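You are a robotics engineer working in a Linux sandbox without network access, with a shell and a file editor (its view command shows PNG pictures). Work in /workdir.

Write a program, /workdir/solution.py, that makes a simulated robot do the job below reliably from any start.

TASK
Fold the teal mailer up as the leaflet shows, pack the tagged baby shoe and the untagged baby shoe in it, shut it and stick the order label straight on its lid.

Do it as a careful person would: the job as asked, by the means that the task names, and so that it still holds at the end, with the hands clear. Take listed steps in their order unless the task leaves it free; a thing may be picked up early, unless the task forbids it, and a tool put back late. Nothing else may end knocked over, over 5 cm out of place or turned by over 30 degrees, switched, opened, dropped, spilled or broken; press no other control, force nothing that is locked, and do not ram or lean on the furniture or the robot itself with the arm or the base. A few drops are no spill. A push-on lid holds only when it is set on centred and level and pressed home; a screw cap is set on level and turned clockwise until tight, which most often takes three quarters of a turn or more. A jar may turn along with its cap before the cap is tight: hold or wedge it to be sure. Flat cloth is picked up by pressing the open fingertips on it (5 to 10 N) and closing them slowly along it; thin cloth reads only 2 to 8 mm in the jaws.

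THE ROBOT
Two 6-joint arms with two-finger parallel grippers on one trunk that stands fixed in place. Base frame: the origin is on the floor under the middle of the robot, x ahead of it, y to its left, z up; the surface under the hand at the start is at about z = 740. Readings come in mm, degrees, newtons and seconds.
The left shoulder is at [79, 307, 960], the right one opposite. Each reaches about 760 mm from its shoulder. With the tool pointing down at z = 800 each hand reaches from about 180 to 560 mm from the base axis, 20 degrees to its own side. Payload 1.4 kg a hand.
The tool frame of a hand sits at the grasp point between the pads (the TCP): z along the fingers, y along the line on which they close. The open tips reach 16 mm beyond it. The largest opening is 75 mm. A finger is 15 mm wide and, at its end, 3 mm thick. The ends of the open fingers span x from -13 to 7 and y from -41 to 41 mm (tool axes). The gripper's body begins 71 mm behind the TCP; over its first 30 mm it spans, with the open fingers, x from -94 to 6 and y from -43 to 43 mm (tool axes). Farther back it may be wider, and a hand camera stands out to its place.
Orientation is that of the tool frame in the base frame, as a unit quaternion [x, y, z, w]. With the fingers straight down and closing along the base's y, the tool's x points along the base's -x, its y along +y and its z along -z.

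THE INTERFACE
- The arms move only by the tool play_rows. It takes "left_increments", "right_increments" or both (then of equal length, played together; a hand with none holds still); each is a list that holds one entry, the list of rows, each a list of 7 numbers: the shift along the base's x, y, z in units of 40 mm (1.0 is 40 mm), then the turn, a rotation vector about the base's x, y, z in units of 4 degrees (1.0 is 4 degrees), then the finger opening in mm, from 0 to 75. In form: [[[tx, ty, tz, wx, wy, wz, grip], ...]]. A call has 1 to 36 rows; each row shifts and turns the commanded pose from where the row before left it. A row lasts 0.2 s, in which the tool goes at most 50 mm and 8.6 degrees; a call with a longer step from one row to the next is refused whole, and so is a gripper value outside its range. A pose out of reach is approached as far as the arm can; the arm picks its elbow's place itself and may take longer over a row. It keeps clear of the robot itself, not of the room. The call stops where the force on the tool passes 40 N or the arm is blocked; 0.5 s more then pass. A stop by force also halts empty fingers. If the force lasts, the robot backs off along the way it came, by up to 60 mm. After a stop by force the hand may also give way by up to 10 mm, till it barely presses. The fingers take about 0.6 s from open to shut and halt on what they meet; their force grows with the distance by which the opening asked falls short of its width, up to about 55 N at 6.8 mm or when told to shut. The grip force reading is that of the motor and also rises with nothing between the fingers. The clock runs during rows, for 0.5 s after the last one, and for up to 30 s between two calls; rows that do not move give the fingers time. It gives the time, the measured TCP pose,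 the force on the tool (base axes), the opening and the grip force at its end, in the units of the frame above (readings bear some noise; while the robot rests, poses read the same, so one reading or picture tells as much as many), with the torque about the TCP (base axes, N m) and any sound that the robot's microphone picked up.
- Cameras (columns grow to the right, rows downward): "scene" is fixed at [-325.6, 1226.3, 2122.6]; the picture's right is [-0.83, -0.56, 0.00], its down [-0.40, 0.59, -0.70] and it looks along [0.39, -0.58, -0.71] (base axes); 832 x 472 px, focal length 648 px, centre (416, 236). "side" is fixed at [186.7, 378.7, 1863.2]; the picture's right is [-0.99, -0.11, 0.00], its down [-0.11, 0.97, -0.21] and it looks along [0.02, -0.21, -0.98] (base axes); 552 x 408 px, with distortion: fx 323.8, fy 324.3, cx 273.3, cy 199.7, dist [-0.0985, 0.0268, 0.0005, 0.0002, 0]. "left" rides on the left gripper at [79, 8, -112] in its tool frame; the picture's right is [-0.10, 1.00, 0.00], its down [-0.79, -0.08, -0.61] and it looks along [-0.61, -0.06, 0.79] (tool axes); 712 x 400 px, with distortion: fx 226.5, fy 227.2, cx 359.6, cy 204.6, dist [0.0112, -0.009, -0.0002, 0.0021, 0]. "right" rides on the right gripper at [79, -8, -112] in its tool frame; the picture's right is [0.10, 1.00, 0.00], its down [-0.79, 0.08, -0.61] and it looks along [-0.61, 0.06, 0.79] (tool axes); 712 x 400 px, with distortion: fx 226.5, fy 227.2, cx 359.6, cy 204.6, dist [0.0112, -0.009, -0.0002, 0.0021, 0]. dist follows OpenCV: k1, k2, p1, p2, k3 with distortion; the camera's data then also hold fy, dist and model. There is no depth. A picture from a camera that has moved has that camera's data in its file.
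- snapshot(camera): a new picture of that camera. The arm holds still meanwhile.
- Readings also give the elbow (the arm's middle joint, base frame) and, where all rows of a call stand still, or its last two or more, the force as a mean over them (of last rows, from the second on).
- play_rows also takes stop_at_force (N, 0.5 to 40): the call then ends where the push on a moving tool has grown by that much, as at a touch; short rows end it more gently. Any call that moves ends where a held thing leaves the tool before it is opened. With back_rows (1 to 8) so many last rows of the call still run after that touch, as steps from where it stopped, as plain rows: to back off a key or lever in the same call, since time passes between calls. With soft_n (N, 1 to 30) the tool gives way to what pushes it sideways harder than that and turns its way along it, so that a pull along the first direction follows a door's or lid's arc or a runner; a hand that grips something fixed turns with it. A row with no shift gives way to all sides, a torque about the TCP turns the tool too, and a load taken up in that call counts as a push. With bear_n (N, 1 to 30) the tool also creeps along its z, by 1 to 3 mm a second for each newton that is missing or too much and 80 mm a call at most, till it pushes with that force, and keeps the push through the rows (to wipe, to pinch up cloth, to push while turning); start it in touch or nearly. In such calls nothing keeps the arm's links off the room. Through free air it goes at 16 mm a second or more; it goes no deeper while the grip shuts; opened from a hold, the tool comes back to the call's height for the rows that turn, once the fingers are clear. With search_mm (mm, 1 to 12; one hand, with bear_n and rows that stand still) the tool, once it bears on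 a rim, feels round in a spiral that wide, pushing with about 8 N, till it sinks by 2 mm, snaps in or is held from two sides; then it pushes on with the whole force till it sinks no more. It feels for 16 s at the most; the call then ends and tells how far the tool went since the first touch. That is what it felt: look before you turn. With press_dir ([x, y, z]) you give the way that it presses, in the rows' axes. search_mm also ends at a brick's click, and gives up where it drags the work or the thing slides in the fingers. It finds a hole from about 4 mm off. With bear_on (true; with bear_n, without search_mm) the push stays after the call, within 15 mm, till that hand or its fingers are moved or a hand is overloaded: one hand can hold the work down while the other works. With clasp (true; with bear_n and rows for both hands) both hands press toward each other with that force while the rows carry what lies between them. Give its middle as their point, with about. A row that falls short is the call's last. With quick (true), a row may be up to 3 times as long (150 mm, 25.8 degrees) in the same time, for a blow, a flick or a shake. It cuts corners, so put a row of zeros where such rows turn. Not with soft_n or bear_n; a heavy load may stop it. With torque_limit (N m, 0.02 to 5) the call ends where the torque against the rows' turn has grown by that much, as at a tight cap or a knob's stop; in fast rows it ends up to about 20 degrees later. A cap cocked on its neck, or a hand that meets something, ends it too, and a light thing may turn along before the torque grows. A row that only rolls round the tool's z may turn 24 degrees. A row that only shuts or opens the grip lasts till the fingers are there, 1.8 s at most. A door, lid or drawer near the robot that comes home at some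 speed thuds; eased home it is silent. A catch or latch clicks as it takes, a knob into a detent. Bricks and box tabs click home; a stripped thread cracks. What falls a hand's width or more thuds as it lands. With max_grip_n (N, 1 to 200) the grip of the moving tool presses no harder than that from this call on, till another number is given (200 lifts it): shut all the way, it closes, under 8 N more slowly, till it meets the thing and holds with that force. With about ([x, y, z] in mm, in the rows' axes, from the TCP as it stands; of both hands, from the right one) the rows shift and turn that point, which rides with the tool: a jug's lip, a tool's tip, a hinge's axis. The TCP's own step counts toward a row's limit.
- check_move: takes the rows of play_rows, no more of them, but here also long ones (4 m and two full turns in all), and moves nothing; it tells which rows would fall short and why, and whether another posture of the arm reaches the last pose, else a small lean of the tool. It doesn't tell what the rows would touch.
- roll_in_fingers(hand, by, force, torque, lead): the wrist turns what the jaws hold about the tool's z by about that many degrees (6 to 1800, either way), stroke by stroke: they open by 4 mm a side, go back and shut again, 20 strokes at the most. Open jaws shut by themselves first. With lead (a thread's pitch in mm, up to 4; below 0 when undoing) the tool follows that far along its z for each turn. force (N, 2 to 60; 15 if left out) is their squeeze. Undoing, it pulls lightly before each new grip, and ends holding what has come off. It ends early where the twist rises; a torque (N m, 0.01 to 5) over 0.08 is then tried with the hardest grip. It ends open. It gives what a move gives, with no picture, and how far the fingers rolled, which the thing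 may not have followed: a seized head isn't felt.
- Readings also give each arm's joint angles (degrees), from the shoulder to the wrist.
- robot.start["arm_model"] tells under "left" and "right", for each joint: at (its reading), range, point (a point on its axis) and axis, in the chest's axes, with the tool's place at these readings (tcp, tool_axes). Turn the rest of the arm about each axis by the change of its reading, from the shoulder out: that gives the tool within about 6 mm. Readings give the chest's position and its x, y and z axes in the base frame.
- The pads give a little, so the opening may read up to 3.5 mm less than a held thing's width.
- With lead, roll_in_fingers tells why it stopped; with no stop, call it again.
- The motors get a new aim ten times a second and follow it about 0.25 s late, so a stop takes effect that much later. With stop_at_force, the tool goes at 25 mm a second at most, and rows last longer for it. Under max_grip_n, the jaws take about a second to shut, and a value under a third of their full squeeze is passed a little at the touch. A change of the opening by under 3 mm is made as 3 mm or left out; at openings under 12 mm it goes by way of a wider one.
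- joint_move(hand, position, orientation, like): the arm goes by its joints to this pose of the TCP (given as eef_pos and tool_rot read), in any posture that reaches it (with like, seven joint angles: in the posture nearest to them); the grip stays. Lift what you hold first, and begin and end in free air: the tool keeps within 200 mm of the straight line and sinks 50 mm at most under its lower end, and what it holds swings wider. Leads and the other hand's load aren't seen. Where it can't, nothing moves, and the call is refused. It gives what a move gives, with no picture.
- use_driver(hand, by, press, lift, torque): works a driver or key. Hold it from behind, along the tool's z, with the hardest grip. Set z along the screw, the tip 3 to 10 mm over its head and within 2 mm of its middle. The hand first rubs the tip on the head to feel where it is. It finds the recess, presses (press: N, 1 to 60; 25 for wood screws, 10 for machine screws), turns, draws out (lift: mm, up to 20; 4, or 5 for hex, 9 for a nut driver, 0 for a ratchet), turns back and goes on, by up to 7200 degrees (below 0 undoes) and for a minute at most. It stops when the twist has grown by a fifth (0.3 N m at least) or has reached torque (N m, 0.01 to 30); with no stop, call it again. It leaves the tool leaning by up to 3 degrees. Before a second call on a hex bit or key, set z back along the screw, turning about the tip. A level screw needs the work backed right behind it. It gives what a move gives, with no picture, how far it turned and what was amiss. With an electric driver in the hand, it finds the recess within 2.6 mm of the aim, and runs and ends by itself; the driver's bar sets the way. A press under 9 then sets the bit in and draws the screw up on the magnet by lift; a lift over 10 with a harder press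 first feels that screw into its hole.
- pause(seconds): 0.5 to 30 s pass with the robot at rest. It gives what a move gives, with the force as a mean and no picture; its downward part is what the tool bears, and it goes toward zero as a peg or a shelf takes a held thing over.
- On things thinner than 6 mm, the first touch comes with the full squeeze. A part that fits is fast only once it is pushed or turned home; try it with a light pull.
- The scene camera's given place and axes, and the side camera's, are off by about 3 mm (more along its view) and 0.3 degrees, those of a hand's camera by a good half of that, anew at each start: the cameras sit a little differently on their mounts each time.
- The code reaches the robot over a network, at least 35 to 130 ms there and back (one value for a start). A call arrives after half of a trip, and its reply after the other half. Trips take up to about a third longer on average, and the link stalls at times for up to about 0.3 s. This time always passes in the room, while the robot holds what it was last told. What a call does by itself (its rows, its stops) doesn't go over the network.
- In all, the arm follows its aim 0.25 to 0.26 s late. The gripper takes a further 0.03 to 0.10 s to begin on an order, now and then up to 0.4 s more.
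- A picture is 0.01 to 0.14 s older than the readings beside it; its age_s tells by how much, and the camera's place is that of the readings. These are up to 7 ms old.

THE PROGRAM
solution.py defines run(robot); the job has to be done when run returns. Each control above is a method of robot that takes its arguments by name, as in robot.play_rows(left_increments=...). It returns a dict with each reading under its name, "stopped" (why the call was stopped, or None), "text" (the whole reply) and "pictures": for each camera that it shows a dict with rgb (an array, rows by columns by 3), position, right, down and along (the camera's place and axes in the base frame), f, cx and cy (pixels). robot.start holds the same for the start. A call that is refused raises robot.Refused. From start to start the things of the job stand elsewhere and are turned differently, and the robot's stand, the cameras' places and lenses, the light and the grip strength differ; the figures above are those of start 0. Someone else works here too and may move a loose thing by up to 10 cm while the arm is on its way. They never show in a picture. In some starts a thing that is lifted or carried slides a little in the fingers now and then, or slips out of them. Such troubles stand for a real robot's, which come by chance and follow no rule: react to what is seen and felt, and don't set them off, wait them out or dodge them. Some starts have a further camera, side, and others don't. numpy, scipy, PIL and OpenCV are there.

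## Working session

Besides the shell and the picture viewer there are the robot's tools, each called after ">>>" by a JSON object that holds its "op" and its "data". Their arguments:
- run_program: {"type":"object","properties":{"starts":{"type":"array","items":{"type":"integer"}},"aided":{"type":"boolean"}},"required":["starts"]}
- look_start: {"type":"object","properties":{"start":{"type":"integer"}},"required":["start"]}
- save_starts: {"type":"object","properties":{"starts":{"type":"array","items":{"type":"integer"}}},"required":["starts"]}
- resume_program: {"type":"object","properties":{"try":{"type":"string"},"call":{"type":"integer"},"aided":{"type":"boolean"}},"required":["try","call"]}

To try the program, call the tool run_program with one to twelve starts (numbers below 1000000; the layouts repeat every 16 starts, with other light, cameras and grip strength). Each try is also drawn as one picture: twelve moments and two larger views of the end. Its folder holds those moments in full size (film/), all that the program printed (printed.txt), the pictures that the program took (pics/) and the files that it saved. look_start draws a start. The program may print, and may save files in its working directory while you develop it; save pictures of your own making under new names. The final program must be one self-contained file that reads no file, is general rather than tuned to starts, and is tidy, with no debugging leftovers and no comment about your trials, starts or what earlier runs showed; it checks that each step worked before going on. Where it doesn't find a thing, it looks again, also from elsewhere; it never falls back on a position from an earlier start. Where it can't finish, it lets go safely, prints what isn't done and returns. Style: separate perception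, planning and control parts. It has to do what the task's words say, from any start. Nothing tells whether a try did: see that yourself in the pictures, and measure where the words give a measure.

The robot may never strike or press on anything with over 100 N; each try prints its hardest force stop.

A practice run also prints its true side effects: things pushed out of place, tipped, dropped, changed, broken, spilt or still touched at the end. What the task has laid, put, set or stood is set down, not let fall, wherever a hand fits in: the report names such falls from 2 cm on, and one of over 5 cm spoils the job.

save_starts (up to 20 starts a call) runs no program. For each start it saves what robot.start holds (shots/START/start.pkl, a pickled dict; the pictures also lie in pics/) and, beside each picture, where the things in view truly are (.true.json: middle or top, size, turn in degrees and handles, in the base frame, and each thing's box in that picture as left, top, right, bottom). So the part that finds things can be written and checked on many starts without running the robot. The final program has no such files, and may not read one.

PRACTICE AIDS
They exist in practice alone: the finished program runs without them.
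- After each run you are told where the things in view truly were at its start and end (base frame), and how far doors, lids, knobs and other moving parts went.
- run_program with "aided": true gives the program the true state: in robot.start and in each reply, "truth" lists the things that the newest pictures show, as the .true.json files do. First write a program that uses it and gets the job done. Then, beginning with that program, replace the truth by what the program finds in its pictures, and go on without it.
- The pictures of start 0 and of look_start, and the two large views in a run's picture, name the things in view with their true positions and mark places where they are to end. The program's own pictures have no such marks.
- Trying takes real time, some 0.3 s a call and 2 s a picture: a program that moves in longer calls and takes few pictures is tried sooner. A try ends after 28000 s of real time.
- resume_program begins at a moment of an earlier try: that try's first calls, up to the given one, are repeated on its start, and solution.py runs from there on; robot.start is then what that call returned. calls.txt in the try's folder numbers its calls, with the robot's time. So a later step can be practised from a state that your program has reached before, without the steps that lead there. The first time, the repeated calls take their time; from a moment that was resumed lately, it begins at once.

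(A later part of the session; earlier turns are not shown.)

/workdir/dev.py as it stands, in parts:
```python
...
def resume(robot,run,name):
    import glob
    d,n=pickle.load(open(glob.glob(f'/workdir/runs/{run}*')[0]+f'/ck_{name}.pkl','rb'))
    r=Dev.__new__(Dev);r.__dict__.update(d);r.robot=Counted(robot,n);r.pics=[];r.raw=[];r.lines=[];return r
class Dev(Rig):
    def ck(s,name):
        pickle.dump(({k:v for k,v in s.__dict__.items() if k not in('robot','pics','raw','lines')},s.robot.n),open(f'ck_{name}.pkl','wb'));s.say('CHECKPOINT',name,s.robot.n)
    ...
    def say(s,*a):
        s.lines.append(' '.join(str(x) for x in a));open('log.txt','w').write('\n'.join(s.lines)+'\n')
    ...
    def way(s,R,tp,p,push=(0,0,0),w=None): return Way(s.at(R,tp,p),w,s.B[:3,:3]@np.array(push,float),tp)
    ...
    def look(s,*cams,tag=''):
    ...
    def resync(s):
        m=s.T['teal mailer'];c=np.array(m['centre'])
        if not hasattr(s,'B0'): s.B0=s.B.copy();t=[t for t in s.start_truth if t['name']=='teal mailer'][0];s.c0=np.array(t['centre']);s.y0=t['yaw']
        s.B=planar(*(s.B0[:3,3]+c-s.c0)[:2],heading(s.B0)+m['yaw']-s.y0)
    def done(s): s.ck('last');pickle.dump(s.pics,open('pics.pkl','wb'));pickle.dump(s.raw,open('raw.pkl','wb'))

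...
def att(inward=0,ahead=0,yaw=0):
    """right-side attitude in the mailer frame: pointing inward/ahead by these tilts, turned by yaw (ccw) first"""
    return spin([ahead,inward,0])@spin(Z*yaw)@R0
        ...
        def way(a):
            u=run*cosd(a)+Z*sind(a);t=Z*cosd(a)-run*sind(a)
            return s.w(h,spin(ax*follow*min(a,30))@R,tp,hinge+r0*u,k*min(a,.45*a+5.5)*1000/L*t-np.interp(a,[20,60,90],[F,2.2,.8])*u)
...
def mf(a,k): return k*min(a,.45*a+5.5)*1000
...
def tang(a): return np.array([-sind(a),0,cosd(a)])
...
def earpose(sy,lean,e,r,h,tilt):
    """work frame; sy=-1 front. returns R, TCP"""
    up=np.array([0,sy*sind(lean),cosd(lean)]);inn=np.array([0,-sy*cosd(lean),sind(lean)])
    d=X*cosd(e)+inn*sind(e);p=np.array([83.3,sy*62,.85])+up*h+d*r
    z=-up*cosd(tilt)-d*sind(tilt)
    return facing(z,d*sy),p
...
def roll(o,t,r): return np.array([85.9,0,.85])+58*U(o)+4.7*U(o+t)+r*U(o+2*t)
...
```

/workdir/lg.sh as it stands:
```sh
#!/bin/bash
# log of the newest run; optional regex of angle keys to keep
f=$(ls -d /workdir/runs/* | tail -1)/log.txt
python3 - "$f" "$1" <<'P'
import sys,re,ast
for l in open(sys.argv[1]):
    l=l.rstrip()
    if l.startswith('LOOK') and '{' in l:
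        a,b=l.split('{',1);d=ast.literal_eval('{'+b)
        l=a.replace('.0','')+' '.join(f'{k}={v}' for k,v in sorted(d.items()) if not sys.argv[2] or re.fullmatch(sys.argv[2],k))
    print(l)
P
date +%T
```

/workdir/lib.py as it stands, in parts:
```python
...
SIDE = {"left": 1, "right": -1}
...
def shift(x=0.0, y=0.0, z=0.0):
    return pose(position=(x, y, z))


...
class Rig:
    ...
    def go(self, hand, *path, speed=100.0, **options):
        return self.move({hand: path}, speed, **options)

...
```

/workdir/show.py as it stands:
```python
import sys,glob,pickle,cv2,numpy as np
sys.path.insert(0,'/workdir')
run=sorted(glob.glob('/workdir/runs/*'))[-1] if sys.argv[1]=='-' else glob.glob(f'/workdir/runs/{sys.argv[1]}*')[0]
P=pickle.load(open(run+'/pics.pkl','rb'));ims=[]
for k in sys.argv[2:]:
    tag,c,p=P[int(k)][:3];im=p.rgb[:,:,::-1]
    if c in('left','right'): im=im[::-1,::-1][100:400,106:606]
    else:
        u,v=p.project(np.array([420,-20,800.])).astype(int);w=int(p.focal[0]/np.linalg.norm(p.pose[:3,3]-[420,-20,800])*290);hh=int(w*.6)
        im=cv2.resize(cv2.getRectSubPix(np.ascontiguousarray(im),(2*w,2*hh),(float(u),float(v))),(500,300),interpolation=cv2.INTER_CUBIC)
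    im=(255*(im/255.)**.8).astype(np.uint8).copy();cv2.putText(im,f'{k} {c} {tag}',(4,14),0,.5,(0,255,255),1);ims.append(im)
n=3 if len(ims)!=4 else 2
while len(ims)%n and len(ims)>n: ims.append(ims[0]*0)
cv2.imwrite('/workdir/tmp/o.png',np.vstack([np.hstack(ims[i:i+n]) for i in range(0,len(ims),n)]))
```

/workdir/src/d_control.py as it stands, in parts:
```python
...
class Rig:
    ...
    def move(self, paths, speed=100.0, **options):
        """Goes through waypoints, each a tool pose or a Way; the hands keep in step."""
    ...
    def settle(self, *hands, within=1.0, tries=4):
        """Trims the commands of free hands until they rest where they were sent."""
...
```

>>> {"op": "resume_program", "data": {"try": "052_start3", "call": 205, "aided": true}}

```text
start 3: the program ran to its end; ended at 328 s after 20 calls; force stops 0; side effects: mailer is still touched; picture: runs/053_start3/film.png
truly, at the start (base frame, mm): teal mailer middle [431.0, -43.0, 741.0], turned -87.0 degrees; tagged baby shoe middle [430.0, 258.0, 761.0], turned 87.0 degrees; teal mailer inside top [435.0, -43.0, 742.0], turned -87.0 degrees; untagged baby shoe middle [610.0, 205.0, 761.0], turned -59.0 degrees; order label middle [542.0, -427.0, 815.0], turned -55.0 degrees; teal mailer right front ear middle [347.0, -159.0, 741.0], turned to -0.0 degrees (shut 90.0, open 0.0); teal mailer left front ear middle [335.0, 63.0, 741.0], turned to -0.0 degrees (shut 90.0, open 0.0); teal mailer right wall top middle [439.0, -189.0, 741.0], turned to 0.0 degrees (shut 90.0, open 0.0); teal mailer right outer wall middle [437.0, -158.0, 741.0], turned to 0.0 degrees (shut 90.0, open 0.0); teal mailer right inner wall middle [440.0, -220.0, 741.0], turned to 0.0 degrees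 (shut 90.0, open 0.0); teal mailer left wall top middle [423.0, 103.0, 741.0], turned to 0.0 degrees (shut 90.0, open 0.0); teal mailer left inner wall middle [421.0, 134.0, 741.0], turned to 0.0 degrees (shut 90.0, open 0.0); teal mailer left outer wall middle [425.0, 72.0, 741.0], turned to 0.0 degrees (shut 90.0, open 0.0); teal mailer front wall middle [340.0, -48.0, 741.0], turned to 0.0 degrees (shut 90.0, open 0.0); teal mailer right back ear middle [526.0, -149.0, 741.0], turned to 0.0 degrees (shut 90.0, open 0.0); teal mailer left back ear middle [514.0, 73.0, 741.0], turned to 0.0 degrees (shut 90.0, open 0.0)
truly, at the end (base frame, mm): teal mailer middle [355.0, 14.0, 741.0], turned -92.0 degrees; tagged baby shoe middle [430.0, 258.0, 761.0], turned 87.0 degrees; teal mailer inside top [359.0, 14.0, 742.0], turned -92.0 degrees; untagged baby shoe middle [610.0, 205.0, 761.0], turned -59.0 degrees; order label middle [542.0, -427.0, 815.0], turned -55.0 degrees; teal mailer right inner wall middle [351.0, -82.0, 827.0], turned to 24.3 degrees (shut 90.0, open 0.0); teal mailer right wall top middle [351.0, -92.0, 798.0], turned to 15.8 degrees (shut 90.0, open 0.0); teal mailer front wall middle [278.0, 17.0, 766.0], turned to 59.8 degrees (shut 90.0, open 0.0); teal mailer right outer wall middle [351.0, -82.0, 768.0], turned to 70.1 degrees (shut 90.0, open 0.0); teal mailer right front ear middle [300.0, -68.0, 779.0], turned to 88.7 degrees (shut 90.0, open 0.0); teal mailer back wall middle [437.0, 11.0, 762.0], turned to 45.7 degrees (shut 90.0, open 0.0); teal mailer right back ear middle [413.0, -74.0, 780.0], turned to 85.2 degrees (shut 90.0, open 0.0); teal mailer left front ear middle [306.0, 105.0, 778.0], turned to 78.1 degrees (shut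 90.0, open 0.0); teal mailer left back ear middle [420.0, 101.0, 779.0], turned to 76.5 degrees (shut 90.0, open 0.0); teal mailer left outer wall middle [359.0, 129.0, 741.0], turned to -0.0 degrees (shut 90.0, open 0.0); teal mailer left wall top middle [360.0, 160.0, 741.0], turned to 0.5 degrees (shut 90.0, open 0.0)
truly, parts that move: teal mailer right front ear turns from 90 (shut) to 0 (open) degrees: -0 at the start, -0 to 160.4 on the way, 88.7 at the end; teal mailer left front ear turns from 90 (shut) to 0 (open) degrees: -0 at the start, -0 to 78.5 on the way, 78.1 at the end; teal mailer right wall top turns from 90 (shut) to 0 (open) degrees: 0 at the start, -0.6 to 38.4 on the way, 15.8 at the end; teal mailer right outer wall turns from 90 (shut) to 0 (open) degrees: 0 at the start, 0 to 131.7 on the way, 70.1 at the end; teal mailer right inner wall turns from 90 (shut) to 0 (open) degrees: 0 at the start, 0 to 51.1 on the way, 24.3 at the end; teal mailer left wall top turns from 90 (shut) to 0 (open) degrees: 0 at the start, 0 to 0.8 on the way, 0.5 at the end; teal mailer left inner wall turns from 90 (shut) to 0 (open) degrees: 0 at the start, 0 to 0 on the way, 0 at the end; teal mailer left outer wall turns from 90 (shut) to 0 (open) degrees: 0 at the start, 0 to 0.7 on the way, -0 at the end
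```

```bash
cd /workdir && ./lg.sh 'F|B|R.*'
```

```text
LOOK 0  [352, -25, 741] -88 tilt 0 B=63.6 F=77.5 Rbe=77.1 Rfe=77.7 Ri=28.6 Ro=32.7 Rt=35.8
LOOK 1  [352, -25, 741] -88 tilt 0 B=63.6 F=77.5 Rbe=77.1 Rfe=77.7 Ri=11.5 Ro=11.2 Rt=14.2
[ 77.9 -19.4  76.6] [78.8  0.  77.2]
LOOK 2  [352, -25, 741] -88 tilt 0 B=61.5 F=74.0 Rbe=91.3 Rfe=89.2 Ri=15.1 Ro=88.8 Rt=20.5
CHECKPOINT up 212
[ 82.9 -19.2  51.3]
LOOK 4  [352, -25, 741] -88 tilt 0 B=61.6 F=71.0 Rbe=119.5 Rfe=125.7 Ri=18.7 Ro=102.8 Rt=24.8
[ 79.2 -18.1  51.3]
LOOK 5  [352, -25, 741] -88 tilt 0 B=61.9 F=72.3 Rbe=130.7 Rfe=137.7 Ri=26.7 Ro=107.5 Rt=30.7
[ 67.4 -18.5  53.5]
LOOK 6  [352, -25, 741] -88 tilt 0 B=65.6 F=78.3 Rbe=142.8 Rfe=155.2 Ri=45.4 Ro=111.8 Rt=24.9
[ 52.7 -16.2  38.4]
LOOK 7  [352, -25, 741] -88 tilt 0 B=52.0 F=55.3 Rbe=158.3 Rfe=160.1 Ri=50.6 Ro=131.7 Rt=38.4
  ! 326.3 stopped in row 3 (right hand): the held thing left the tool; the commanded pose is now the measured one [] [0.4, 0.4, -0.4] [0.7, 0.2, 0.6]
w 0.0 [ 78.9 -18.3  17.4]
LOOK 8  [354, -4, 741] -91 tilt 0 B=43.8 F=58.7 Rbe=96.9 Rfe=94.8 Ri=24.7 Ro=89.9 Rt=15.6
LOOK 9  [355, 14, 741] -92 tilt 0 B=45.7 F=59.8 Rbe=85.2 Rfe=88.7 Ri=24.3 Ro=70.1 Rt=15.8
CHECKPOINT side1 225
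CHECKPOINT last 225
15:31:50
```

```bash
cd /workdir
cat > solution.py <<'E'
import sys
sys.path.insert(0,'/workdir')
from dev import *
def run(robot):
    r=resume(robot,'053','up')
    try: exp(r)
    finally: r.done()
def exp(r):
    h,g='right','left';y=-20;Yv=y*Y
    def L(p,tl,w,f=(0,0,0)): return r.w(h,att(tl),[0,w/2+3,16],np.array(p)+Yv,f,w=w)
    r.go(h,L(roll(60,12,15),50,33),L([150,0,60],50,33),speed=80);r.off(g,90);r.look('scene')
    def W(e,lean,w=0,up=0,f=(0,0,0)):
        R,p=earpose(1,lean,e,44,36,30);R=earpose(1,min(lean,8),e,44,36,30)[0];return r.w(g,R,[0,0,0],p+up*Z,f,w=w)
    r.go(g,W(77,26,40,60),speed=150);r.settle(g,within=2);r.go(g,W(77,26,40),speed=80);r.go(g,W(77,26),W(77,26),W(77,26),speed=40);r.say('w',r[g].width);r.look(g)
    r.go(g,W(90,13),W(100,0,f=[0,-1.5,-3]),W(100,-1,f=[0,-2,-10]),speed=40);r.look(g,'scene');r.ck('earheld')
    r.go(h,*[L(roll(o,12,15),50,33,mf(o,.002)/72*tang(o+6)*k) for o,k in((50,0),(65,.6),(80,1),(90,1))],speed=50);r.say(r.now(h,[0,19.5,16]),roll(90,12,15));r.look(h);r.ck('up')
    def O(z,tl,w,f,x=86.8): return r.w(h,att(tl),[0,-w/2,16],[x,y,z],f,w=w)
    r.go(h,O(50,50,36,[-1.5,0,0]),O(50,35,38,[-1.2,0,-1]),speed=40);r.say(r.now(h,[0,-19,16]));r.look(h)
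    r.go(h,O(49,20,38,[-1,0,-2]),speed=40);r.say(r.now(h,[0,-19,16]));r.look(h)
    r.go(h,O(45,8,36,[-1,0,-2.5]),speed=40);r.say(r.now(h,[0,-18,16]));r.look(h)
    r.go(h,O(33,0,28,[-1,0,-2.5]),speed=40);r.say(r.now(h,[0,-14,16]));r.look(h)
    r.go(h,O(22,0,14,[-1,0,-2]),speed=40);r.say(r.now(h,[0,-7,16]));r.look(h)
    C=r.w(h,att(0),[0,0,16],[83.5,y,20],[-1,0,0],w=0);r.go(h,C,C,C,speed=30);r.say('w',r[h].width,r.now(h,[0,0,16]));r.look(h,'scene');r.ck('clamp')
    R=att(0);r.go(h,r.w(h,R,[0,0,16],[83.5,y,20],w=30),r.w(h,R,[0,0,16],[83.5,y,20]),r.w(h,R,[0,0,16],[83.5,y,90]),speed=100);r.look(h,'scene');r.ck('side1')
E
python3 dry.py
```

```text
dry: time 18 {'L21 hh': 9, 'L22 hh': 13}
```

>>> {"op": "resume_program", "data": {"try": "053_start3", "call": 212, "aided": true}}

```text
start 3: the program ran to its end; ended at 346 s after 28 calls; force stops 0; side effects: mailer left back ear is still touched; mailer right inner is still touched; picture: runs/054_start3/film.png
truly, at the start (base frame, mm): teal mailer middle [431.0, -43.0, 741.0], turned -87.0 degrees; tagged baby shoe middle [430.0, 258.0, 761.0], turned 87.0 degrees; teal mailer inside top [435.0, -43.0, 742.0], turned -87.0 degrees; untagged baby shoe middle [610.0, 205.0, 761.0], turned -59.0 degrees; order label middle [542.0, -427.0, 815.0], turned -55.0 degrees; teal mailer right front ear middle [347.0, -159.0, 741.0], turned to -0.0 degrees (shut 90.0, open 0.0); teal mailer left front ear middle [335.0, 63.0, 741.0], turned to -0.0 degrees (shut 90.0, open 0.0); teal mailer right wall top middle [439.0, -189.0, 741.0], turned to 0.0 degrees (shut 90.0, open 0.0); teal mailer right outer wall middle [437.0, -158.0, 741.0], turned to 0.0 degrees (shut 90.0, open 0.0); teal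 mailer right inner wall middle [440.0, -220.0, 741.0], turned to 0.0 degrees (shut 90.0, open 0.0); teal mailer left wall top middle [423.0, 103.0, 741.0], turned to 0.0 degrees (shut 90.0, open 0.0); teal mailer left inner wall middle [421.0, 134.0, 741.0], turned to 0.0 degrees (shut 90.0, open 0.0); teal mailer left outer wall middle [425.0, 72.0, 741.0], turned to 0.0 degrees (shut 90.0, open 0.0); teal mailer front wall middle [340.0, -48.0, 741.0], turned to 0.0 degrees (shut 90.0, open 0.0); teal mailer right back ear middle [526.0, -149.0, 741.0], turned to 0.0 degrees (shut 90.0, open 0.0); teal mailer left back ear middle [514.0, 73.0, 741.0], turned to 0.0 degrees (shut 90.0, open 0.0)
truly, at the end (base frame, mm): teal mailer middle [357.0, -32.0, 742.0], turned -83.0 degrees; tagged baby shoe middle [430.0, 258.0, 761.0], turned 87.0 degrees; teal mailer inside top [361.0, -32.0, 743.0], turned -83.0 degrees; untagged baby shoe middle [610.0, 205.0, 761.0], turned -59.0 degrees; order label middle [542.0, -427.0, 815.0], turned -55.0 degrees; teal mailer left back ear middle [389.0, 55.0, 775.0], turned to 93.5 degrees (shut 90.0, open 0.0); teal mailer right wall top middle [364.0, -88.0, 793.0], turned to 72.8 degrees (shut 90.0, open 0.0); teal mailer left outer wall middle [342.0, 82.0, 741.0], turned to 0.7 degrees (shut 90.0, open 0.0); teal mailer right inner wall middle [360.0, -57.0, 794.0], turned to -14.3 degrees (shut 90.0, open 0.0); teal mailer left front ear middle [296.0, 50.0, 778.0], turned to 78.0 degrees (shut 90.0, open 0.0); teal mailer right front ear middle [302.0, -99.0, 772.0], turned to 151.5 degrees (shut 90.0, open 0.0); teal mailer right outer wall middle [366.0, -104.0, 768.0], turned to 117.5 degrees (shut 90.0, open 0.0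); teal mailer left wall top middle [338.0, 113.0, 741.0], turned to 0.7 degrees (shut 90.0, open 0.0); teal mailer back wall middle [426.0, -23.0, 769.0], turned to 74.0 degrees (shut 90.0, open 0.0); teal mailer left inner wall middle [334.0, 144.0, 742.0], turned to 0.5 degrees (shut 90.0, open 0.0); teal mailer front wall middle [283.0, -42.0, 767.0], turned to 63.5 degrees (shut 90.0, open 0.0)
truly, parts that move: teal mailer right front ear turns from 90 (shut) to 0 (open) degrees: -0 at the start, -0 to 170.4 on the way, 151.5 at the end; teal mailer left front ear turns from 90 (shut) to 0 (open) degrees: -0 at the start, -0 to 78.5 on the way, 78 at the end; teal mailer right wall top turns from 90 (shut) to 0 (open) degrees: 0 at the start, 0 to 144.6 on the way, 72.8 at the end; teal mailer right outer wall turns from 90 (shut) to 0 (open) degrees: 0 at the start, 0 to 119.9 on the way, 117.5 at the end; teal mailer right inner wall turns from 90 (shut) to 0 (open) degrees: 0 at the start, -42.4 to 28.8 on the way, -14.3 at the end; teal mailer left wall top turns from 90 (shut) to 0 (open) degrees: 0 at the start, 0 to 0.8 on the way, 0.7 at the end; teal mailer left inner wall turns from 90 (shut) to 0 (open) degrees: 0 at the start, 0 to 0.5 on the way, 0.5 at the end; teal mailer left outer wall turns from 90 (shut) to 0 (open) degrees: 0 at the start, 0 to 2.5 on the way, 0.7 at the end
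```

```bash
cd /workdir && ./lg.sh 'F|B|R.*|Lbe'
```

```text
LOOK 0  [352, -25, 741] -88 tilt 0 B=61.5 F=74.0 Lbe=76.9 Rbe=77.3 Rfe=77.9 Ri=11.9 Ro=41.3 Rt=14.8
w 1.1
LOOK 1  [345, -15, 741] -95 tilt 0 B=62.8 Lbe=84.6 Rbe=76.9 Rfe=77.5 Ri=11.7 Ro=39.0 Rt=14.4
LOOK 2  [354, -29, 744] -85 tilt 2 B=74.1 Lbe=97.4 Rbe=76.9 Rfe=77.5 Ri=11.7 Ro=39.0 Rt=14.4
CHECKPOINT earheld 222
[ 79.5 -22.6  76. ] [78.8  0.  77.2]
LOOK 4  [353, -29, 744] -85 tilt 2 B=74.3 Lbe=98.1 Rbe=103.4 Rfe=101.7 Ri=11.7 Ro=93.9 Rt=18.2
CHECKPOINT up 224
[ 85.1 -21.5  51. ]
LOOK 5  [351, -27, 745] -87 tilt 2 B=74.3 F=69.8 Lbe=99.4 Rbe=140.0 Rfe=132.4 Ri=17.9 Ro=106.8 Rt=25.8
[ 82.8 -20.4  50.4]
LOOK 6  [351, -28, 743] -86 tilt 2 B=74.3 F=70.6 Lbe=98.5 Rbe=150.4 Rfe=145.9 Ri=22.2 Ro=113.0 Rt=31.8
[ 78.5 -17.7  47.2]
LOOK 7  [353, -28, 742] -85 tilt 1 B=74.2 F=69.8 Lbe=96.6 Rbe=163.4 Rfe=156.8 Ri=24.8 Ro=118.7 Rt=43.1
[ 74.6 -15.3  34.2]
LOOK 8  [357, -30, 741] -83 tilt 0 B=74.2 F=67.4 Lbe=94.2 Rbe=172.1 Rfe=170.4 Ri=19.2 Ro=118.9 Rt=90.1
  ! 341.9 stopped in row 2 (right hand): the held thing left the tool; the commanded pose is now the measured one [] [0.9, 0.0, 1.0] [-0.7, 1.1, 2.1]
[ 70.7 -14.7  44.9]
LOOK 9  [357, -31, 741] -83 tilt 0 B=74.1 F=67.3 Lbe=93.6 Rbe=170.7 Rfe=168.2 Ri=-0.5 Ro=118.6 Rt=102.4
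w 4.3 [ 65.6 -14.7  44.3]
LOOK 10  [357, -31, 741] -83 tilt 0 B=74.0 F=67.0 Lbe=93.6 Rbe=172.0 Rfe=170.2 Ri=-42.4 Ro=119.9 Rt=144.6
CHECKPOINT clamp 237
LOOK 12  [357, -32, 742] -83 tilt 0 B=74.0 F=63.5 Lbe=93.5 Rfe=151.8 Ri=-14.3 Ro=117.7 Rt=73.0
CHECKPOINT side1 240
CHECKPOINT last 240
15:40:48
```

```bash
cd /workdir
cat > solution.py <<'E'
import sys
sys.path.insert(0,'/workdir')
from dev import *
def run(robot):
    r=resume(robot,'053','up')
    try: exp(r)
    finally: r.done()
def exp(r):
    h,g='right','left';y=-20;Yv=y*Y;tp=[0,0,16]
    def L(p,tl,w,f=(0,0,0)): return r.w(h,att(tl),[0,w/2+3,16],np.array(p)+Yv,f,w=w)
    r.go(h,L(roll(60,12,15),50,33),L([160,0,60],50,33),L([170,0,150],30,0),speed=120);r.off(g,90)
    r.move({g:[r.w(g,att(0,-6,90),tp,[110,20,110],w=75)],h:[r.w(h,att(35,0,90),tp,[45,-5,130],w=0)]},speed=200);r.press(h,att(35,0,90),[45,-5],14);r.look('scene')
    def E(lean,a,f=0,w=75,up=0,dx=0,fy=0):
        p=earpose(1,lean,77,31,54.6,0)[1];return r.w(g,att(0,a,90),[0,-w/2-1.5,16],p+[dx,0,up],[0,fy,-f],w=w)
    r.go(g,E(28,-6,up=15),speed=120);r.settle(g,within=1.5);r.look(g);r.ck('over')
    r.go(g,E(28,-6,up=3),E(28,-6,1),E(27,-6,2.5),E(24,-6,4),speed=30);r.say(r.now(g,[0,-39,16]));r.look(g)
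    r.go(g,E(12,-6,4),E(-1,-6,5),speed=40);r.say(r.now(g,[0,-39,16]));r.look(g)
    r.go(g,E(-1,-3.5,7),E(-1,-2,9,w=68),E(-1,0,12,w=60),E(-1,0,12,w=60),speed=30);r.say(r.now(g,[0,-31.5,16]),r[g].width);r.look(g)
    r.go(g,E(-1,0,12,w=60,dx=-18),speed=30);r.say(r.now(g,[0,-31.5,16]));r.look(g,'scene');r.ck('earheld')
    r.off(h,110);r.go(h,L([175,0,130],55,48),L([165,0,75],55,48),speed=150);r.settle(h,within=2)
    r.go(h,*[L(roll(o,t,39),55,48,f*tang(o+2*t)) for o,t,f in((41,13,0),(55,15,.3),(70,19,.7),(80,21,1),(90,21,1.2))],speed=50);r.say(r.now(h,[0,27,16]),roll(90,21,39));r.look(h);r.ck('up')
    def O(z,tl,w,f,x=86.8): return r.w(h,att(tl),[0,-w/2,16],[x,y,z],f,w=w)
    r.go(h,O(50,38,48,[-1.2,0,-1]),speed=40);r.say(r.now(h,[0,-24,16]));r.look(h)
    r.go(h,O(49,18,44,[-1.2,0,-2]),speed=40);r.say(r.now(h,[0,-22,16]));r.look(h)
    r.go(h,O(43,4,39,[-1.2,0,-2.5]),speed=40);r.say(r.now(h,[0,-19.5,16]));r.look(h)
    r.go(h,O(31,0,29,[-1.2,0,-2.5]),speed=40);r.say(r.now(h,[0,-14.5,16]));r.look(h)
    r.go(h,O(22,0,14,[-1,0,-2]),speed=40);r.say(r.now(h,[0,-7,16]));r.look(h)
    C=r.w(h,att(0),[0,0,16],[83.5,y,20],[-1,0,0],w=0);r.go(h,C,C,C,speed=30);r.say('w',r[h].width,r.now(h,[0,0,16]));r.look(h,'scene');r.ck('clamp')
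    R=att(0);r.go(h,r.w(h,R,[0,0,16],[83.5,y,20],w=30),r.w(h,R,[0,0,16],[83.5,y,20]),r.w(h,R,[0,0,16],[83.5,y,90]),speed=100);r.look(h,'scene');r.ck('side1')
E
python3 dry.py
```

```text
dry: time 31 {'L17 hh': 9, 'L18 hh': 9, 'L19 hh': -7, 'L20 hh': -28, 'L24 hh': 6, 'L25 hh': -37, 'L26 hh': -38, 'L27 hh': -32, 'L28 hh': -22, 'L29 hh': -35}
```

```bash
cd /workdir && sed -i 's/att(0,a,90)/att(22,a,90)/; s/att(0,-6,90)/att(22,-6,90)/; s/dx=-18/dx=-10/' solution.py && python3 dry.py
```

```text
dry: time 30 {}
```

>>> {"op": "resume_program", "data": {"try": "053_start3", "call": 212, "aided": true}}

```text
start 3: the program ran to its end; ended at 363 s after 42 calls; force stops 0; side effects: mailer left front ear is still touched; mailer left back ear is still touched; picture: runs/055_start3/film.png
truly, at the start (base frame, mm): teal mailer middle [431.0, -43.0, 741.0], turned -87.0 degrees; tagged baby shoe middle [430.0, 258.0, 761.0], turned 87.0 degrees; teal mailer inside top [435.0, -43.0, 742.0], turned -87.0 degrees; untagged baby shoe middle [610.0, 205.0, 761.0], turned -59.0 degrees; order label middle [542.0, -427.0, 815.0], turned -55.0 degrees; teal mailer right front ear middle [347.0, -159.0, 741.0], turned to -0.0 degrees (shut 90.0, open 0.0); teal mailer left front ear middle [335.0, 63.0, 741.0], turned to -0.0 degrees (shut 90.0, open 0.0); teal mailer right wall top middle [439.0, -189.0, 741.0], turned to 0.0 degrees (shut 90.0, open 0.0); teal mailer right outer wall middle [437.0, -158.0, 741.0], turned to 0.0 degrees (shut 90.0, open 0.0); teal mailer right inner wall middle [440.0, -220.0, 741.0], turned to 0.0 degrees (shut 90.0, open 0.0); teal mailer left wall top middle [423.0, 103.0, 741.0], turned to 0.0 degrees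 (shut 90.0, open 0.0); teal mailer left inner wall middle [421.0, 134.0, 741.0], turned to 0.0 degrees (shut 90.0, open 0.0); teal mailer left outer wall middle [425.0, 72.0, 741.0], turned to 0.0 degrees (shut 90.0, open 0.0); teal mailer front wall middle [340.0, -48.0, 741.0], turned to 0.0 degrees (shut 90.0, open 0.0); teal mailer right back ear middle [526.0, -149.0, 741.0], turned to 0.0 degrees (shut 90.0, open 0.0); teal mailer left back ear middle [514.0, 73.0, 741.0], turned to 0.0 degrees (shut 90.0, open 0.0)
truly, at the end (base frame, mm): teal mailer middle [350.0, -27.0, 742.0], turned -89.0 degrees; tagged baby shoe middle [430.0, 258.0, 761.0], turned 87.0 degrees; teal mailer inside top [354.0, -26.0, 743.0], turned -89.0 degrees; untagged baby shoe middle [610.0, 205.0, 761.0], turned -59.0 degrees; order label middle [542.0, -427.0, 815.0], turned -55.0 degrees; teal mailer right inner wall middle [351.0, -124.0, 806.0], turned to 58.5 degrees (shut 90.0, open 0.0); teal mailer left front ear middle [311.0, 62.0, 770.0], turned to 77.5 degrees (shut 90.0, open 0.0); teal mailer left back ear middle [387.0, 67.0, 771.0], turned to 69.3 degrees (shut 90.0, open 0.0); teal mailer right wall top middle [352.0, -149.0, 790.0], turned to 41.3 degrees (shut 90.0, open 0.0); teal mailer left outer wall middle [348.0, 88.0, 741.0], turned to 0.7 degrees (shut 90.0, open 0.0); teal mailer right front ear middle [315.0, -113.0, 771.0], turned to 85.2 degrees (shut 90.0, open 0.0); teal mailer left wall top middle [347.0, 120.0, 741.0], turned to 0.7 degrees (shut 90.0, open 0.0); teal mailer right outer wall middle [352.0, -131.0, 765.0], turned to 50.7 degrees (shut 90.0, open 0.0); teal mailer right back ear middle [389.0, -112.0, 772.0], turned to 83.1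 degrees (shut 90.0, open 0.0); teal mailer left inner wall middle [347.0, 151.0, 742.0], turned to 0.5 degrees (shut 90.0, open 0.0); teal mailer front wall middle [286.0, -27.0, 770.0], turned to 86.9 degrees (shut 90.0, open 0.0)
truly, parts that move: teal mailer right front ear turns from 90 (shut) to 0 (open) degrees: -0 at the start, -0 to 92.8 on the way, 85.2 at the end; teal mailer left front ear turns from 90 (shut) to 0 (open) degrees: -0 at the start, -0 to 78.5 on the way, 77.5 at the end; teal mailer right wall top turns from 90 (shut) to 0 (open) degrees: 0 at the start, 0 to 77.9 on the way, 41.3 at the end; teal mailer right outer wall turns from 90 (shut) to 0 (open) degrees: 0 at the start, 0 to 90.6 on the way, 50.7 at the end; teal mailer right inner wall turns from 90 (shut) to 0 (open) degrees: 0 at the start, 0 to 109.4 on the way, 58.5 at the end; teal mailer left wall top turns from 90 (shut) to 0 (open) degrees: 0 at the start, 0 to 0.8 on the way, 0.7 at the end; teal mailer left inner wall turns from 90 (shut) to 0 (open) degrees: 0 at the start, 0 to 0.5 on the way, 0.5 at the end; teal mailer left outer wall turns from 90 (shut) to 0 (open) degrees: 0 at the start, 0 to 0.7 on the way, 0.7 at the end
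```

```bash
cd /workdir && ./lg.sh 'F|B|R.*|L.e'
```

```text
LOOK 0  [352, -24, 741] -88 tilt 0 B=61.4 F=74.0 Lbe=76.8 Lfe=78.4 Rbe=77.3 Rfe=77.9 Ri=12.2 Ro=39.7 Rt=15.3
LOOK 1  [352, -24, 741] -88 tilt 0 B=61.4 F=74.0 Lbe=76.8 Lfe=78.4 Rbe=77.3 Rfe=77.9 Ri=12.2 Ro=39.7 Rt=15.3
CHECKPOINT over 223
[91.9 55.8 65.5]
LOOK 2  [352, -24, 741] -88 tilt 0 B=63.8 F=74.0 Lbe=76.3 Lfe=78.4 Rbe=77.3 Rfe=77.9 Ri=12.2 Ro=39.6 Rt=15.4
[94.8 26.2 53.7]
LOOK 3  [352, -24, 741] -88 tilt 0 B=91.6 F=74.0 Lbe=73.9 Lfe=78.4 Rbe=88.7 Rfe=77.9 Ri=12.4 Ro=38.8 Rt=15.6
[102.3  16.9  51.5] 59.6
LOOK 4  [352, -24, 741] -88 tilt 0 B=81.8 F=83.7 Lbe=70.5 Lfe=72.3 Rbe=77.4 Rfe=79.2 Ro=38.8 Rt=15.6
[101.9  16.5  50.8]
LOOK 5  [352, -24, 741] -88 tilt 0 B=81.7 F=84.8 Lbe=69.8 Lfe=74.4 Rbe=77.4 Rfe=80.4 Ro=38.8 Rt=15.5
CHECKPOINT earheld 232
[ 59.1 -21.4  90.2] [58.1  0.  92.2]
LOOK 7  [351, -25, 741] -89 tilt 0 F=85.0 Lbe=69.1 Lfe=74.7 Rbe=90.2 Rfe=90.0 Ri=18.7 Ro=90.4 Rt=24.8
CHECKPOINT up 238
[ 86.5 -19.2  49.6]
LOOK 8  [350, -26, 741] -89 tilt 0 F=85.0 Lbe=69.1 Lfe=74.8 Rbe=91.0 Rfe=90.6 Ri=27.1 Ro=90.5 Rt=37.3
[ 84.9 -18.6  46.9]
LOOK 9  [350, -26, 741] -89 tilt 0 F=85.1 Lbe=69.1 Lfe=74.8 Rbe=93.0 Rfe=91.9 Ri=27.9 Ro=90.5 Rt=63.4
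[ 85.4 -18.5  41.3]
LOOK 10  [350, -25, 741] -89 tilt 0 F=85.2 Lbe=69.3 Lfe=75.3 Rbe=94.0 Rfe=92.7 Ri=41.9 Ro=90.6 Rt=74.6
[ 86.1 -19.4  30.2]
LOOK 11  [351, -25, 741] -89 tilt 0 F=85.7 Lbe=69.6 Lfe=76.2 Rbe=92.6 Rfe=90.0 Ri=66.6 Ro=90.4 Rt=76.6
[ 86.1 -19.8  20.5]
LOOK 12  [351, -25, 741] -89 tilt 0 F=86.2 Lbe=70.0 Lfe=77.4 Rbe=91.5 Rfe=90.0 Ri=93.8 Ro=90.4 Rt=77.9
w 5.5 [ 83.2 -18.7  20.4]
LOOK 13  [350, -26, 741] -89 tilt 0 F=86.3 Lbe=69.9 Lfe=77.0 Rbe=89.9 Rfe=89.8 Ri=109.4 Ro=90.3 Rt=70.9
CHECKPOINT clamp 251
LOOK 15  [350, -27, 742] -89 tilt 0 F=86.9 Lbe=69.3 Lfe=77.5 Rbe=83.1 Rfe=85.2 Ri=58.5 Ro=50.7 Rt=41.3
CHECKPOINT side1 254
CHECKPOINT last 254
15:49:06
```

```bash
cd /workdir
cat > solution.py <<'E'
import sys
sys.path.insert(0,'/workdir')
from dev import *
def run(robot):
    r=resume(robot,'055','clamp')
    try: exp(r)
    finally: r.done()
def exp(r):
    h,g='right','left';y=-20
    def O(z,w,f,x=86.8): return r.w(h,att(0),[0,-max(w,6)/2,16],[x,y,z],f,w=w)
    r.go(h,O(20,0,[-1.5,0,0]),O(20,0,[-1.5,0,0]),max_grip_n=6);r.say(r[h].width,r[h].reading['right_finger_force']);r.look(h)
    r.go(h,O(18,0,[-1.5,0,-8]),O(14,0,[-1.5,0,-15]),speed=30);r.say(r[h].width,r.now(h,[0,0,16]));r.look(h,'scene')
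    for w in (8,11,14):
        r.go(h,O(12,w,[-1.5,0,-1]),O(12,w,[-1.5,0,-1]),O(12,w,[-1.5,0,-1]),speed=30);r.say(r[h].width,r.now(h,[0,0,16]));r.look(h)
    r.go(h,O(12,25,[-1.5,0,0]),O(12,25,[-1.5,0,0]),O(12,25,[-1.5,0,0]),speed=30);r.look(h,'scene')
E
python3 dry.py
```

```text
dry: time 4 {}
```

>>> {"op": "resume_program", "data": {"try": "055_start3", "call": 251, "aided": true}}

```text
start 3: the program ran to its end; ended at 370 s after 14 calls; force stops 0; side effects: mailer left front ear is still touched; mailer left back ear is still touched; mailer right side is still touched; mailer right inner is still touched; mailer right dust is still touched; picture: runs/056_start3/film.png
truly, at the start (base frame, mm): teal mailer middle [431.0, -43.0, 741.0], turned -87.0 degrees; tagged baby shoe middle [430.0, 258.0, 761.0], turned 87.0 degrees; teal mailer inside top [435.0, -43.0, 742.0], turned -87.0 degrees; untagged baby shoe middle [610.0, 205.0, 761.0], turned -59.0 degrees; order label middle [542.0, -427.0, 815.0], turned -55.0 degrees; teal mailer right front ear middle [347.0, -159.0, 741.0], turned to -0.0 degrees (shut 90.0, open 0.0); teal mailer left front ear middle [335.0, 63.0, 741.0], turned to -0.0 degrees (shut 90.0, open 0.0); teal mailer right wall top middle [439.0, -189.0, 741.0], turned to 0.0 degrees (shut 90.0, open 0.0); teal mailer right outer wall middle [437.0, -158.0, 741.0], turned to 0.0 degrees (shut 90.0, open 0.0); teal mailer right inner wall middle [440.0, -220.0, 741.0], turned to 0.0 degrees (shut 90.0, open 0.0); teal mailer left wall top middle [423.0, 103.0, 741.0], turned to 0.0 degrees (shut 90.0, open 0.0); teal mailer left inner wall middle [421.0, 134.0, 741.0], turned to 0.0 degrees (shut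 90.0, open 0.0); teal mailer left outer wall middle [425.0, 72.0, 741.0], turned to 0.0 degrees (shut 90.0, open 0.0); teal mailer front wall middle [340.0, -48.0, 741.0], turned to 0.0 degrees (shut 90.0, open 0.0); teal mailer right back ear middle [526.0, -149.0, 741.0], turned to 0.0 degrees (shut 90.0, open 0.0); teal mailer left back ear middle [514.0, 73.0, 741.0], turned to 0.0 degrees (shut 90.0, open 0.0)
truly, at the end (base frame, mm): teal mailer middle [350.0, -26.0, 742.0], turned -89.0 degrees; tagged baby shoe middle [430.0, 258.0, 761.0], turned 87.0 degrees; teal mailer inside top [354.0, -26.0, 743.0], turned -89.0 degrees; untagged baby shoe middle [610.0, 205.0, 761.0], turned -59.0 degrees; order label middle [542.0, -427.0, 815.0], turned -55.0 degrees; teal mailer right inner wall middle [352.0, -98.0, 776.0], turned to 97.5 degrees (shut 90.0, open 0.0); teal mailer right outer wall middle [353.0, -111.0, 772.0], turned to 90.3 degrees (shut 90.0, open 0.0); teal mailer right front ear middle [316.0, -110.0, 772.0], turned to 89.8 degrees (shut 90.0, open 0.0); teal mailer right wall top middle [352.0, -108.0, 802.0], turned to 64.9 degrees (shut 90.0, open 0.0); teal mailer left front ear middle [311.0, 62.0, 770.0], turned to 78.5 degrees (shut 90.0, open 0.0); teal mailer right back ear middle [390.0, -108.0, 773.0], turned to 89.8 degrees (shut 90.0, open 0.0); teal mailer left back ear middle [387.0, 68.0, 771.0], turned to 70.3 degrees (shut 90.0, open 0.0); teal mailer left outer wall middle [347.0, 89.0, 741.0], turned to 1.2 degrees (shut 90.0, open 0.0); teal mailer left wall top middle [347.0, 120.0, 741.0], turned to 0.7 degrees (shut 90.0, open 0.0); teal mailer front wall middle [287.0, -27.0, 771.0], turned to 86.7 degrees (shut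 90.0, open 0.0); teal mailer left inner wall middle [346.0, 151.0, 742.0], turned to 0.5 degrees (shut 90.0, open 0.0)
truly, parts that move: teal mailer right front ear turns from 90 (shut) to 0 (open) degrees: -0 at the start, -0 to 92.8 on the way, 89.8 at the end; teal mailer left front ear turns from 90 (shut) to 0 (open) degrees: -0 at the start, -0 to 79.2 on the way, 78.5 at the end; teal mailer right wall top turns from 90 (shut) to 0 (open) degrees: 0 at the start, 0 to 77.9 on the way, 64.9 at the end; teal mailer right outer wall turns from 90 (shut) to 0 (open) degrees: 0 at the start, 0 to 90.6 on the way, 90.3 at the end; teal mailer right inner wall turns from 90 (shut) to 0 (open) degrees: 0 at the start, 0 to 109.4 on the way, 97.5 at the end; teal mailer left wall top turns from 90 (shut) to 0 (open) degrees: 0 at the start, 0 to 0.8 on the way, 0.7 at the end; teal mailer left inner wall turns from 90 (shut) to 0 (open) degrees: 0 at the start, 0 to 0.5 on the way, 0.5 at the end; teal mailer left outer wall turns from 90 (shut) to 0 (open) degrees: 0 at the start, 0 to 1.2 on the way, 1.2 at the end
```

```bash
cd /workdir && ./lg.sh 'F|B|R.*|L.e'; python3 show.py 055 7 10 12 13
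```

```text
6.2 8.8
LOOK 0  [350, -26, 741] -89 tilt 0 F=86.4 Lbe=70.0 Lfe=77.0 Rbe=89.8 Rfe=89.8 Ri=109.3 Ro=90.3 Rt=70.9
6.4 [ 84.2 -17.9   0.5]
LOOK 1  [350, -26, 741] -89 tilt 0 F=86.5 Lbe=69.8 Lfe=76.9 Rbe=89.6 Rfe=89.6 Ri=102.7 Ro=90.0 Rt=77.7
8.0 [ 83.1 -19.5   2.4]
LOOK 3  [350, -26, 741] -89 tilt 0 F=86.6 Lbe=69.9 Lfe=77.4 Rbe=89.5 Rfe=89.6 Ri=107.3 Ro=89.7 Rt=71.6
11.2 [ 81.6 -19.2   4.7]
LOOK 4  [350, -26, 742] -89 tilt 1 F=86.6 Lbe=70.5 Lfe=78.8 Rbe=89.5 Rfe=89.5 Ri=104.9 Ro=89.5 Rt=70.4
14.4 [ 79.4 -19.2   5.9]
LOOK 5  [350, -26, 742] -89 tilt 1 F=86.6 Lbe=70.6 Lfe=79.2 Rbe=89.5 Rfe=89.5 Ri=102.4 Ro=89.4 Rt=69.5
LOOK 6  [350, -26, 742] -89 tilt 1 F=86.7 Lbe=70.3 Lfe=78.5 Rbe=89.8 Rfe=89.8 Ri=97.5 Ro=90.3 Rt=64.9
CHECKPOINT last 265
15:54:07
```

View /workdir/tmp/o.png

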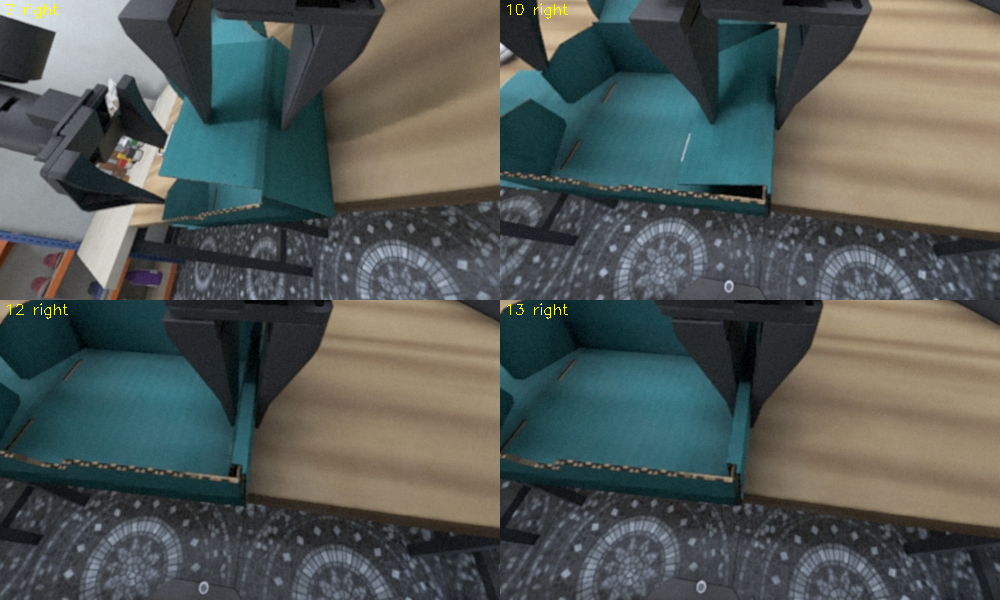

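```bash
cd /workdir
cat >> dev.py <<'E'
def _rollin(r,h,y=-20,o0=41,looks=True):
    Yv=y*Y
    def L(p,tl,w,f=(0,0,0)): return r.w(h,att(tl),[0,w/2+3,16],np.array(p)+Yv,f,w=w)
    def O(z,tl,w,f,x=86.8): return r.w(h,att(tl),[0,-max(w,6)/2,16],[x,y,z],f,w=w)
    if o0>30:
        r.go(h,L([175,0,130],55,48),L([165,0,75],55,48),speed=150);r.settle(h,within=2);P=[]
    else:
        r.go(h,L([205,0,60],50,10),L([198,0,25],52,10),speed=120);P=[L(roll(o,t,39),tl,w,f*tang(o+2*t)) for o,t,tl,w,f in((10,12,52,20,0),(25,15,54,42,.2))]
    r.go(h,*P,*[L(roll(o,t,39),55,48,f*tang(o+2*t)) for o,t,f in((41,17,.3),(55,19,.5),(70,20,.7),(80,21,1),(90,21,1.2))],speed=50);r.say(r.now(h,[0,27,16]),roll(90,21,39));r.look(h)
    r.go(h,O(50,38,48,[-1.2,0,-1]),O(49,18,44,[-1.2,0,-2]),speed=40);r.look(h)
    r.go(h,O(43,4,39,[-1.2,0,-2.5]),O(31,0,29,[-1.2,0,-2.5]),speed=40);r.say(r.now(h,[0,-14.5,16]));r.look(h)
    r.go(h,O(22,0,14,[-1,0,-2]),speed=40);r.say(r.now(h,[0,-7,16]));r.look(h)
    C=O(20,0,0,[-1,0,0]);r.go(h,C,C,C,speed=30);r.say('w',r[h].width,r.now(h,[0,0,16]));r.look(h,'scene')
Dev.rollin=_rollin
E
cat > solution.py <<'E'
import sys
sys.path.insert(0,'/workdir')
from dev import *
def run(robot):
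    r=resume(robot,'055','over')
    try: exp(r)
    finally: r.done()
def exp(r):
    h,g='right','left';tp=[0,0,16]
    r.off(g,30);r.off(h,90)
    def FW(z,w,f=0): return r.w(h,att(30,0,90),tp,[45,-62,z],[0,0,-f],w=w)
    r.go(h,FW(90,45),FW(28,45),speed=120);r.go(h,FW(28,0),FW(28,0),FW(28,0));r.say('w',r[h].width);r.look(h)
    r.B=shift(18,0,0)@r.B;r.go(h,FW(28,0),FW(28,0,7),speed=40);r.look(h,'scene');r.say(r.now(h,tp));r.resync();r.say(r.now(h,tp))
    def E(lean,a,f=0,up=0,dx=0,fy=0,c=-39):
        p=earpose(1,lean,77,23,55.2,0)[1];way=r.w(g,att(18,a,90),[0,-39,16],p+[dx,0,up],[0,fy,-f],w=75);way.point=np.array([0,c*-SIDE[g],16.]);return way
    r.go(g,E(28,-2,up=15),speed=120);r.settle(g,within=1.5);r.look(g);r.ck('over')
    r.go(g,E(28,-2,up=3),E(28,-2,1),E(27,-2,2.5,fy=-.5),E(24,-2,3.5,fy=-1),speed=30);r.say(r.now(g,[0,-39,16]));r.look(g)
    r.go(g,E(12,-2,4,fy=-.8),E(0,0,5,fy=-.3),speed=40);r.say(r.now(g,[0,-39,16]));r.look(g)
    r.go(g,E(-1,0,9,c=0,dx=-4),speed=30);r.say(r.now(g,[0,-39,16]));r.look(g)
    r.go(h,FW(28,0),FW(28,20),FW(28,20),FW(100,20),speed=120);r.look(g,'scene');r.ck('earheld')
    r.rollin(h);r.ck('clamp')
    def O(z,w,f,x=86.8): return r.w(h,att(0),[0,-max(w,6)/2,16],[x,-20,z],f,w=w)
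    for w in (10,25):
        r.go(h,O(20,w,[-1,0,0]),O(20,w,[-1,0,0]),O(20,w,[-1,0,0]),speed=30);r.say(r[h].width,r.now(h,[0,0,16]));r.look(h)
E
python3 dry.py
```

```text
dry: time 22 {}
```

>>> {"op": "resume_program", "data": {"try": "055_start3", "call": 223, "aided": true}}

```text
start 3: the program ran to its end; ended at 373 s after 39 calls; force stops 0; side effects: mailer left front ear is still touched; mailer left back ear is still touched; mailer right side is still touched; mailer right inner is still touched; picture: runs/057_start3/film.png
truly, at the start (base frame, mm): teal mailer middle [431.0, -43.0, 741.0], turned -87.0 degrees; tagged baby shoe middle [430.0, 258.0, 761.0], turned 87.0 degrees; teal mailer inside top [435.0, -43.0, 742.0], turned -87.0 degrees; untagged baby shoe middle [610.0, 205.0, 761.0], turned -59.0 degrees; order label middle [542.0, -427.0, 815.0], turned -55.0 degrees; teal mailer right front ear middle [347.0, -159.0, 741.0], turned to -0.0 degrees (shut 90.0, open 0.0); teal mailer left front ear middle [335.0, 63.0, 741.0], turned to -0.0 degrees (shut 90.0, open 0.0); teal mailer right wall top middle [439.0, -189.0, 741.0], turned to 0.0 degrees (shut 90.0, open 0.0); teal mailer right outer wall middle [437.0, -158.0, 741.0], turned to 0.0 degrees (shut 90.0, open 0.0); teal mailer right inner wall middle [440.0, -220.0, 741.0], turned to 0.0 degrees (shut 90.0, open 0.0); teal mailer left wall top middle [423.0, 103.0, 741.0], turned to 0.0 degrees (shut 90.0, open 0.0); teal mailer left inner wall middle [421.0, 134.0, 741.0], turned to 0.0 degrees (shut 90.0, open 0.0); teal mailer left outer wall middle [425.0, 72.0, 741.0], turned to 0.0 degrees (shut 90.0, open 0.0); teal mailer front wall middle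 [340.0, -48.0, 741.0], turned to 0.0 degrees (shut 90.0, open 0.0); teal mailer right back ear middle [526.0, -149.0, 741.0], turned to 0.0 degrees (shut 90.0, open 0.0); teal mailer left back ear middle [514.0, 73.0, 741.0], turned to 0.0 degrees (shut 90.0, open 0.0)
truly, at the end (base frame, mm): teal mailer middle [369.0, -19.0, 741.0], turned -87.0 degrees; tagged baby shoe middle [430.0, 258.0, 761.0], turned 87.0 degrees; teal mailer inside top [373.0, -19.0, 742.0], turned -87.0 degrees; untagged baby shoe middle [610.0, 205.0, 761.0], turned -59.0 degrees; order label middle [542.0, -427.0, 815.0], turned -55.0 degrees; teal mailer right wall top middle [373.0, -105.0, 801.0], turned to -1.2 degrees (shut 90.0, open 0.0); teal mailer right outer wall middle [373.0, -105.0, 770.0], turned to 89.5 degrees (shut 90.0, open 0.0); teal mailer right front ear middle [338.0, -104.0, 769.0], turned to 89.5 degrees (shut 90.0, open 0.0); teal mailer right inner wall middle [373.0, -102.0, 832.0], turned to 7.5 degrees (shut 90.0, open 0.0); teal mailer left front ear middle [330.0, 67.0, 769.0], turned to 81.6 degrees (shut 90.0, open 0.0); teal mailer left back ear middle [400.0, 73.0, 768.0], turned to 76.2 degrees (shut 90.0, open 0.0); teal mailer right back ear middle [407.0, -101.0, 768.0], turned to 89.6 degrees (shut 90.0, open 0.0); teal mailer left outer wall middle [363.0, 96.0, 741.0], turned to 0.1 degrees (shut 90.0, open 0.0); teal mailer left wall top middle [362.0, 127.0, 741.0], turned to 0.7 degrees (shut 90.0, open 0.0); teal mailer front wall middle [307.0, -22.0, 770.0], turned to 89.8 degrees (shut 90.0, open 0.0); teal mailer left inner wall middle [361.0, 158.0, 742.0], turned to 0.5 degrees (shut 90.0, open 0.0)
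truly, parts that move: teal mailer right front ear turns from 90 (shut) to 0 (open) degrees: -0 at the start, -0 to 89.8 on the way, 89.5 at the end; teal mailer left front ear turns from 90 (shut) to 0 (open) degrees: -0 at the start, -0 to 81.6 on the way, 81.6 at the end; teal mailer right wall top turns from 90 (shut) to 0 (open) degrees: 0 at the start, -6.6 to 20.5 on the way, -1.2 at the end; teal mailer right outer wall turns from 90 (shut) to 0 (open) degrees: 0 at the start, 0 to 90.4 on the way, 89.5 at the end; teal mailer right inner wall turns from 90 (shut) to 0 (open) degrees: 0 at the start, 0 to 15.1 on the way, 7.5 at the end; teal mailer left wall top turns from 90 (shut) to 0 (open) degrees: 0 at the start, 0 to 0.8 on the way, 0.7 at the end; teal mailer left inner wall turns from 90 (shut) to 0 (open) degrees: 0 at the start, 0 to 0.5 on the way, 0.5 at the end; teal mailer left outer wall turns from 90 (shut) to 0 (open) degrees: 0 at the start, 0 to 0.7 on the way, 0.1 at the end
```

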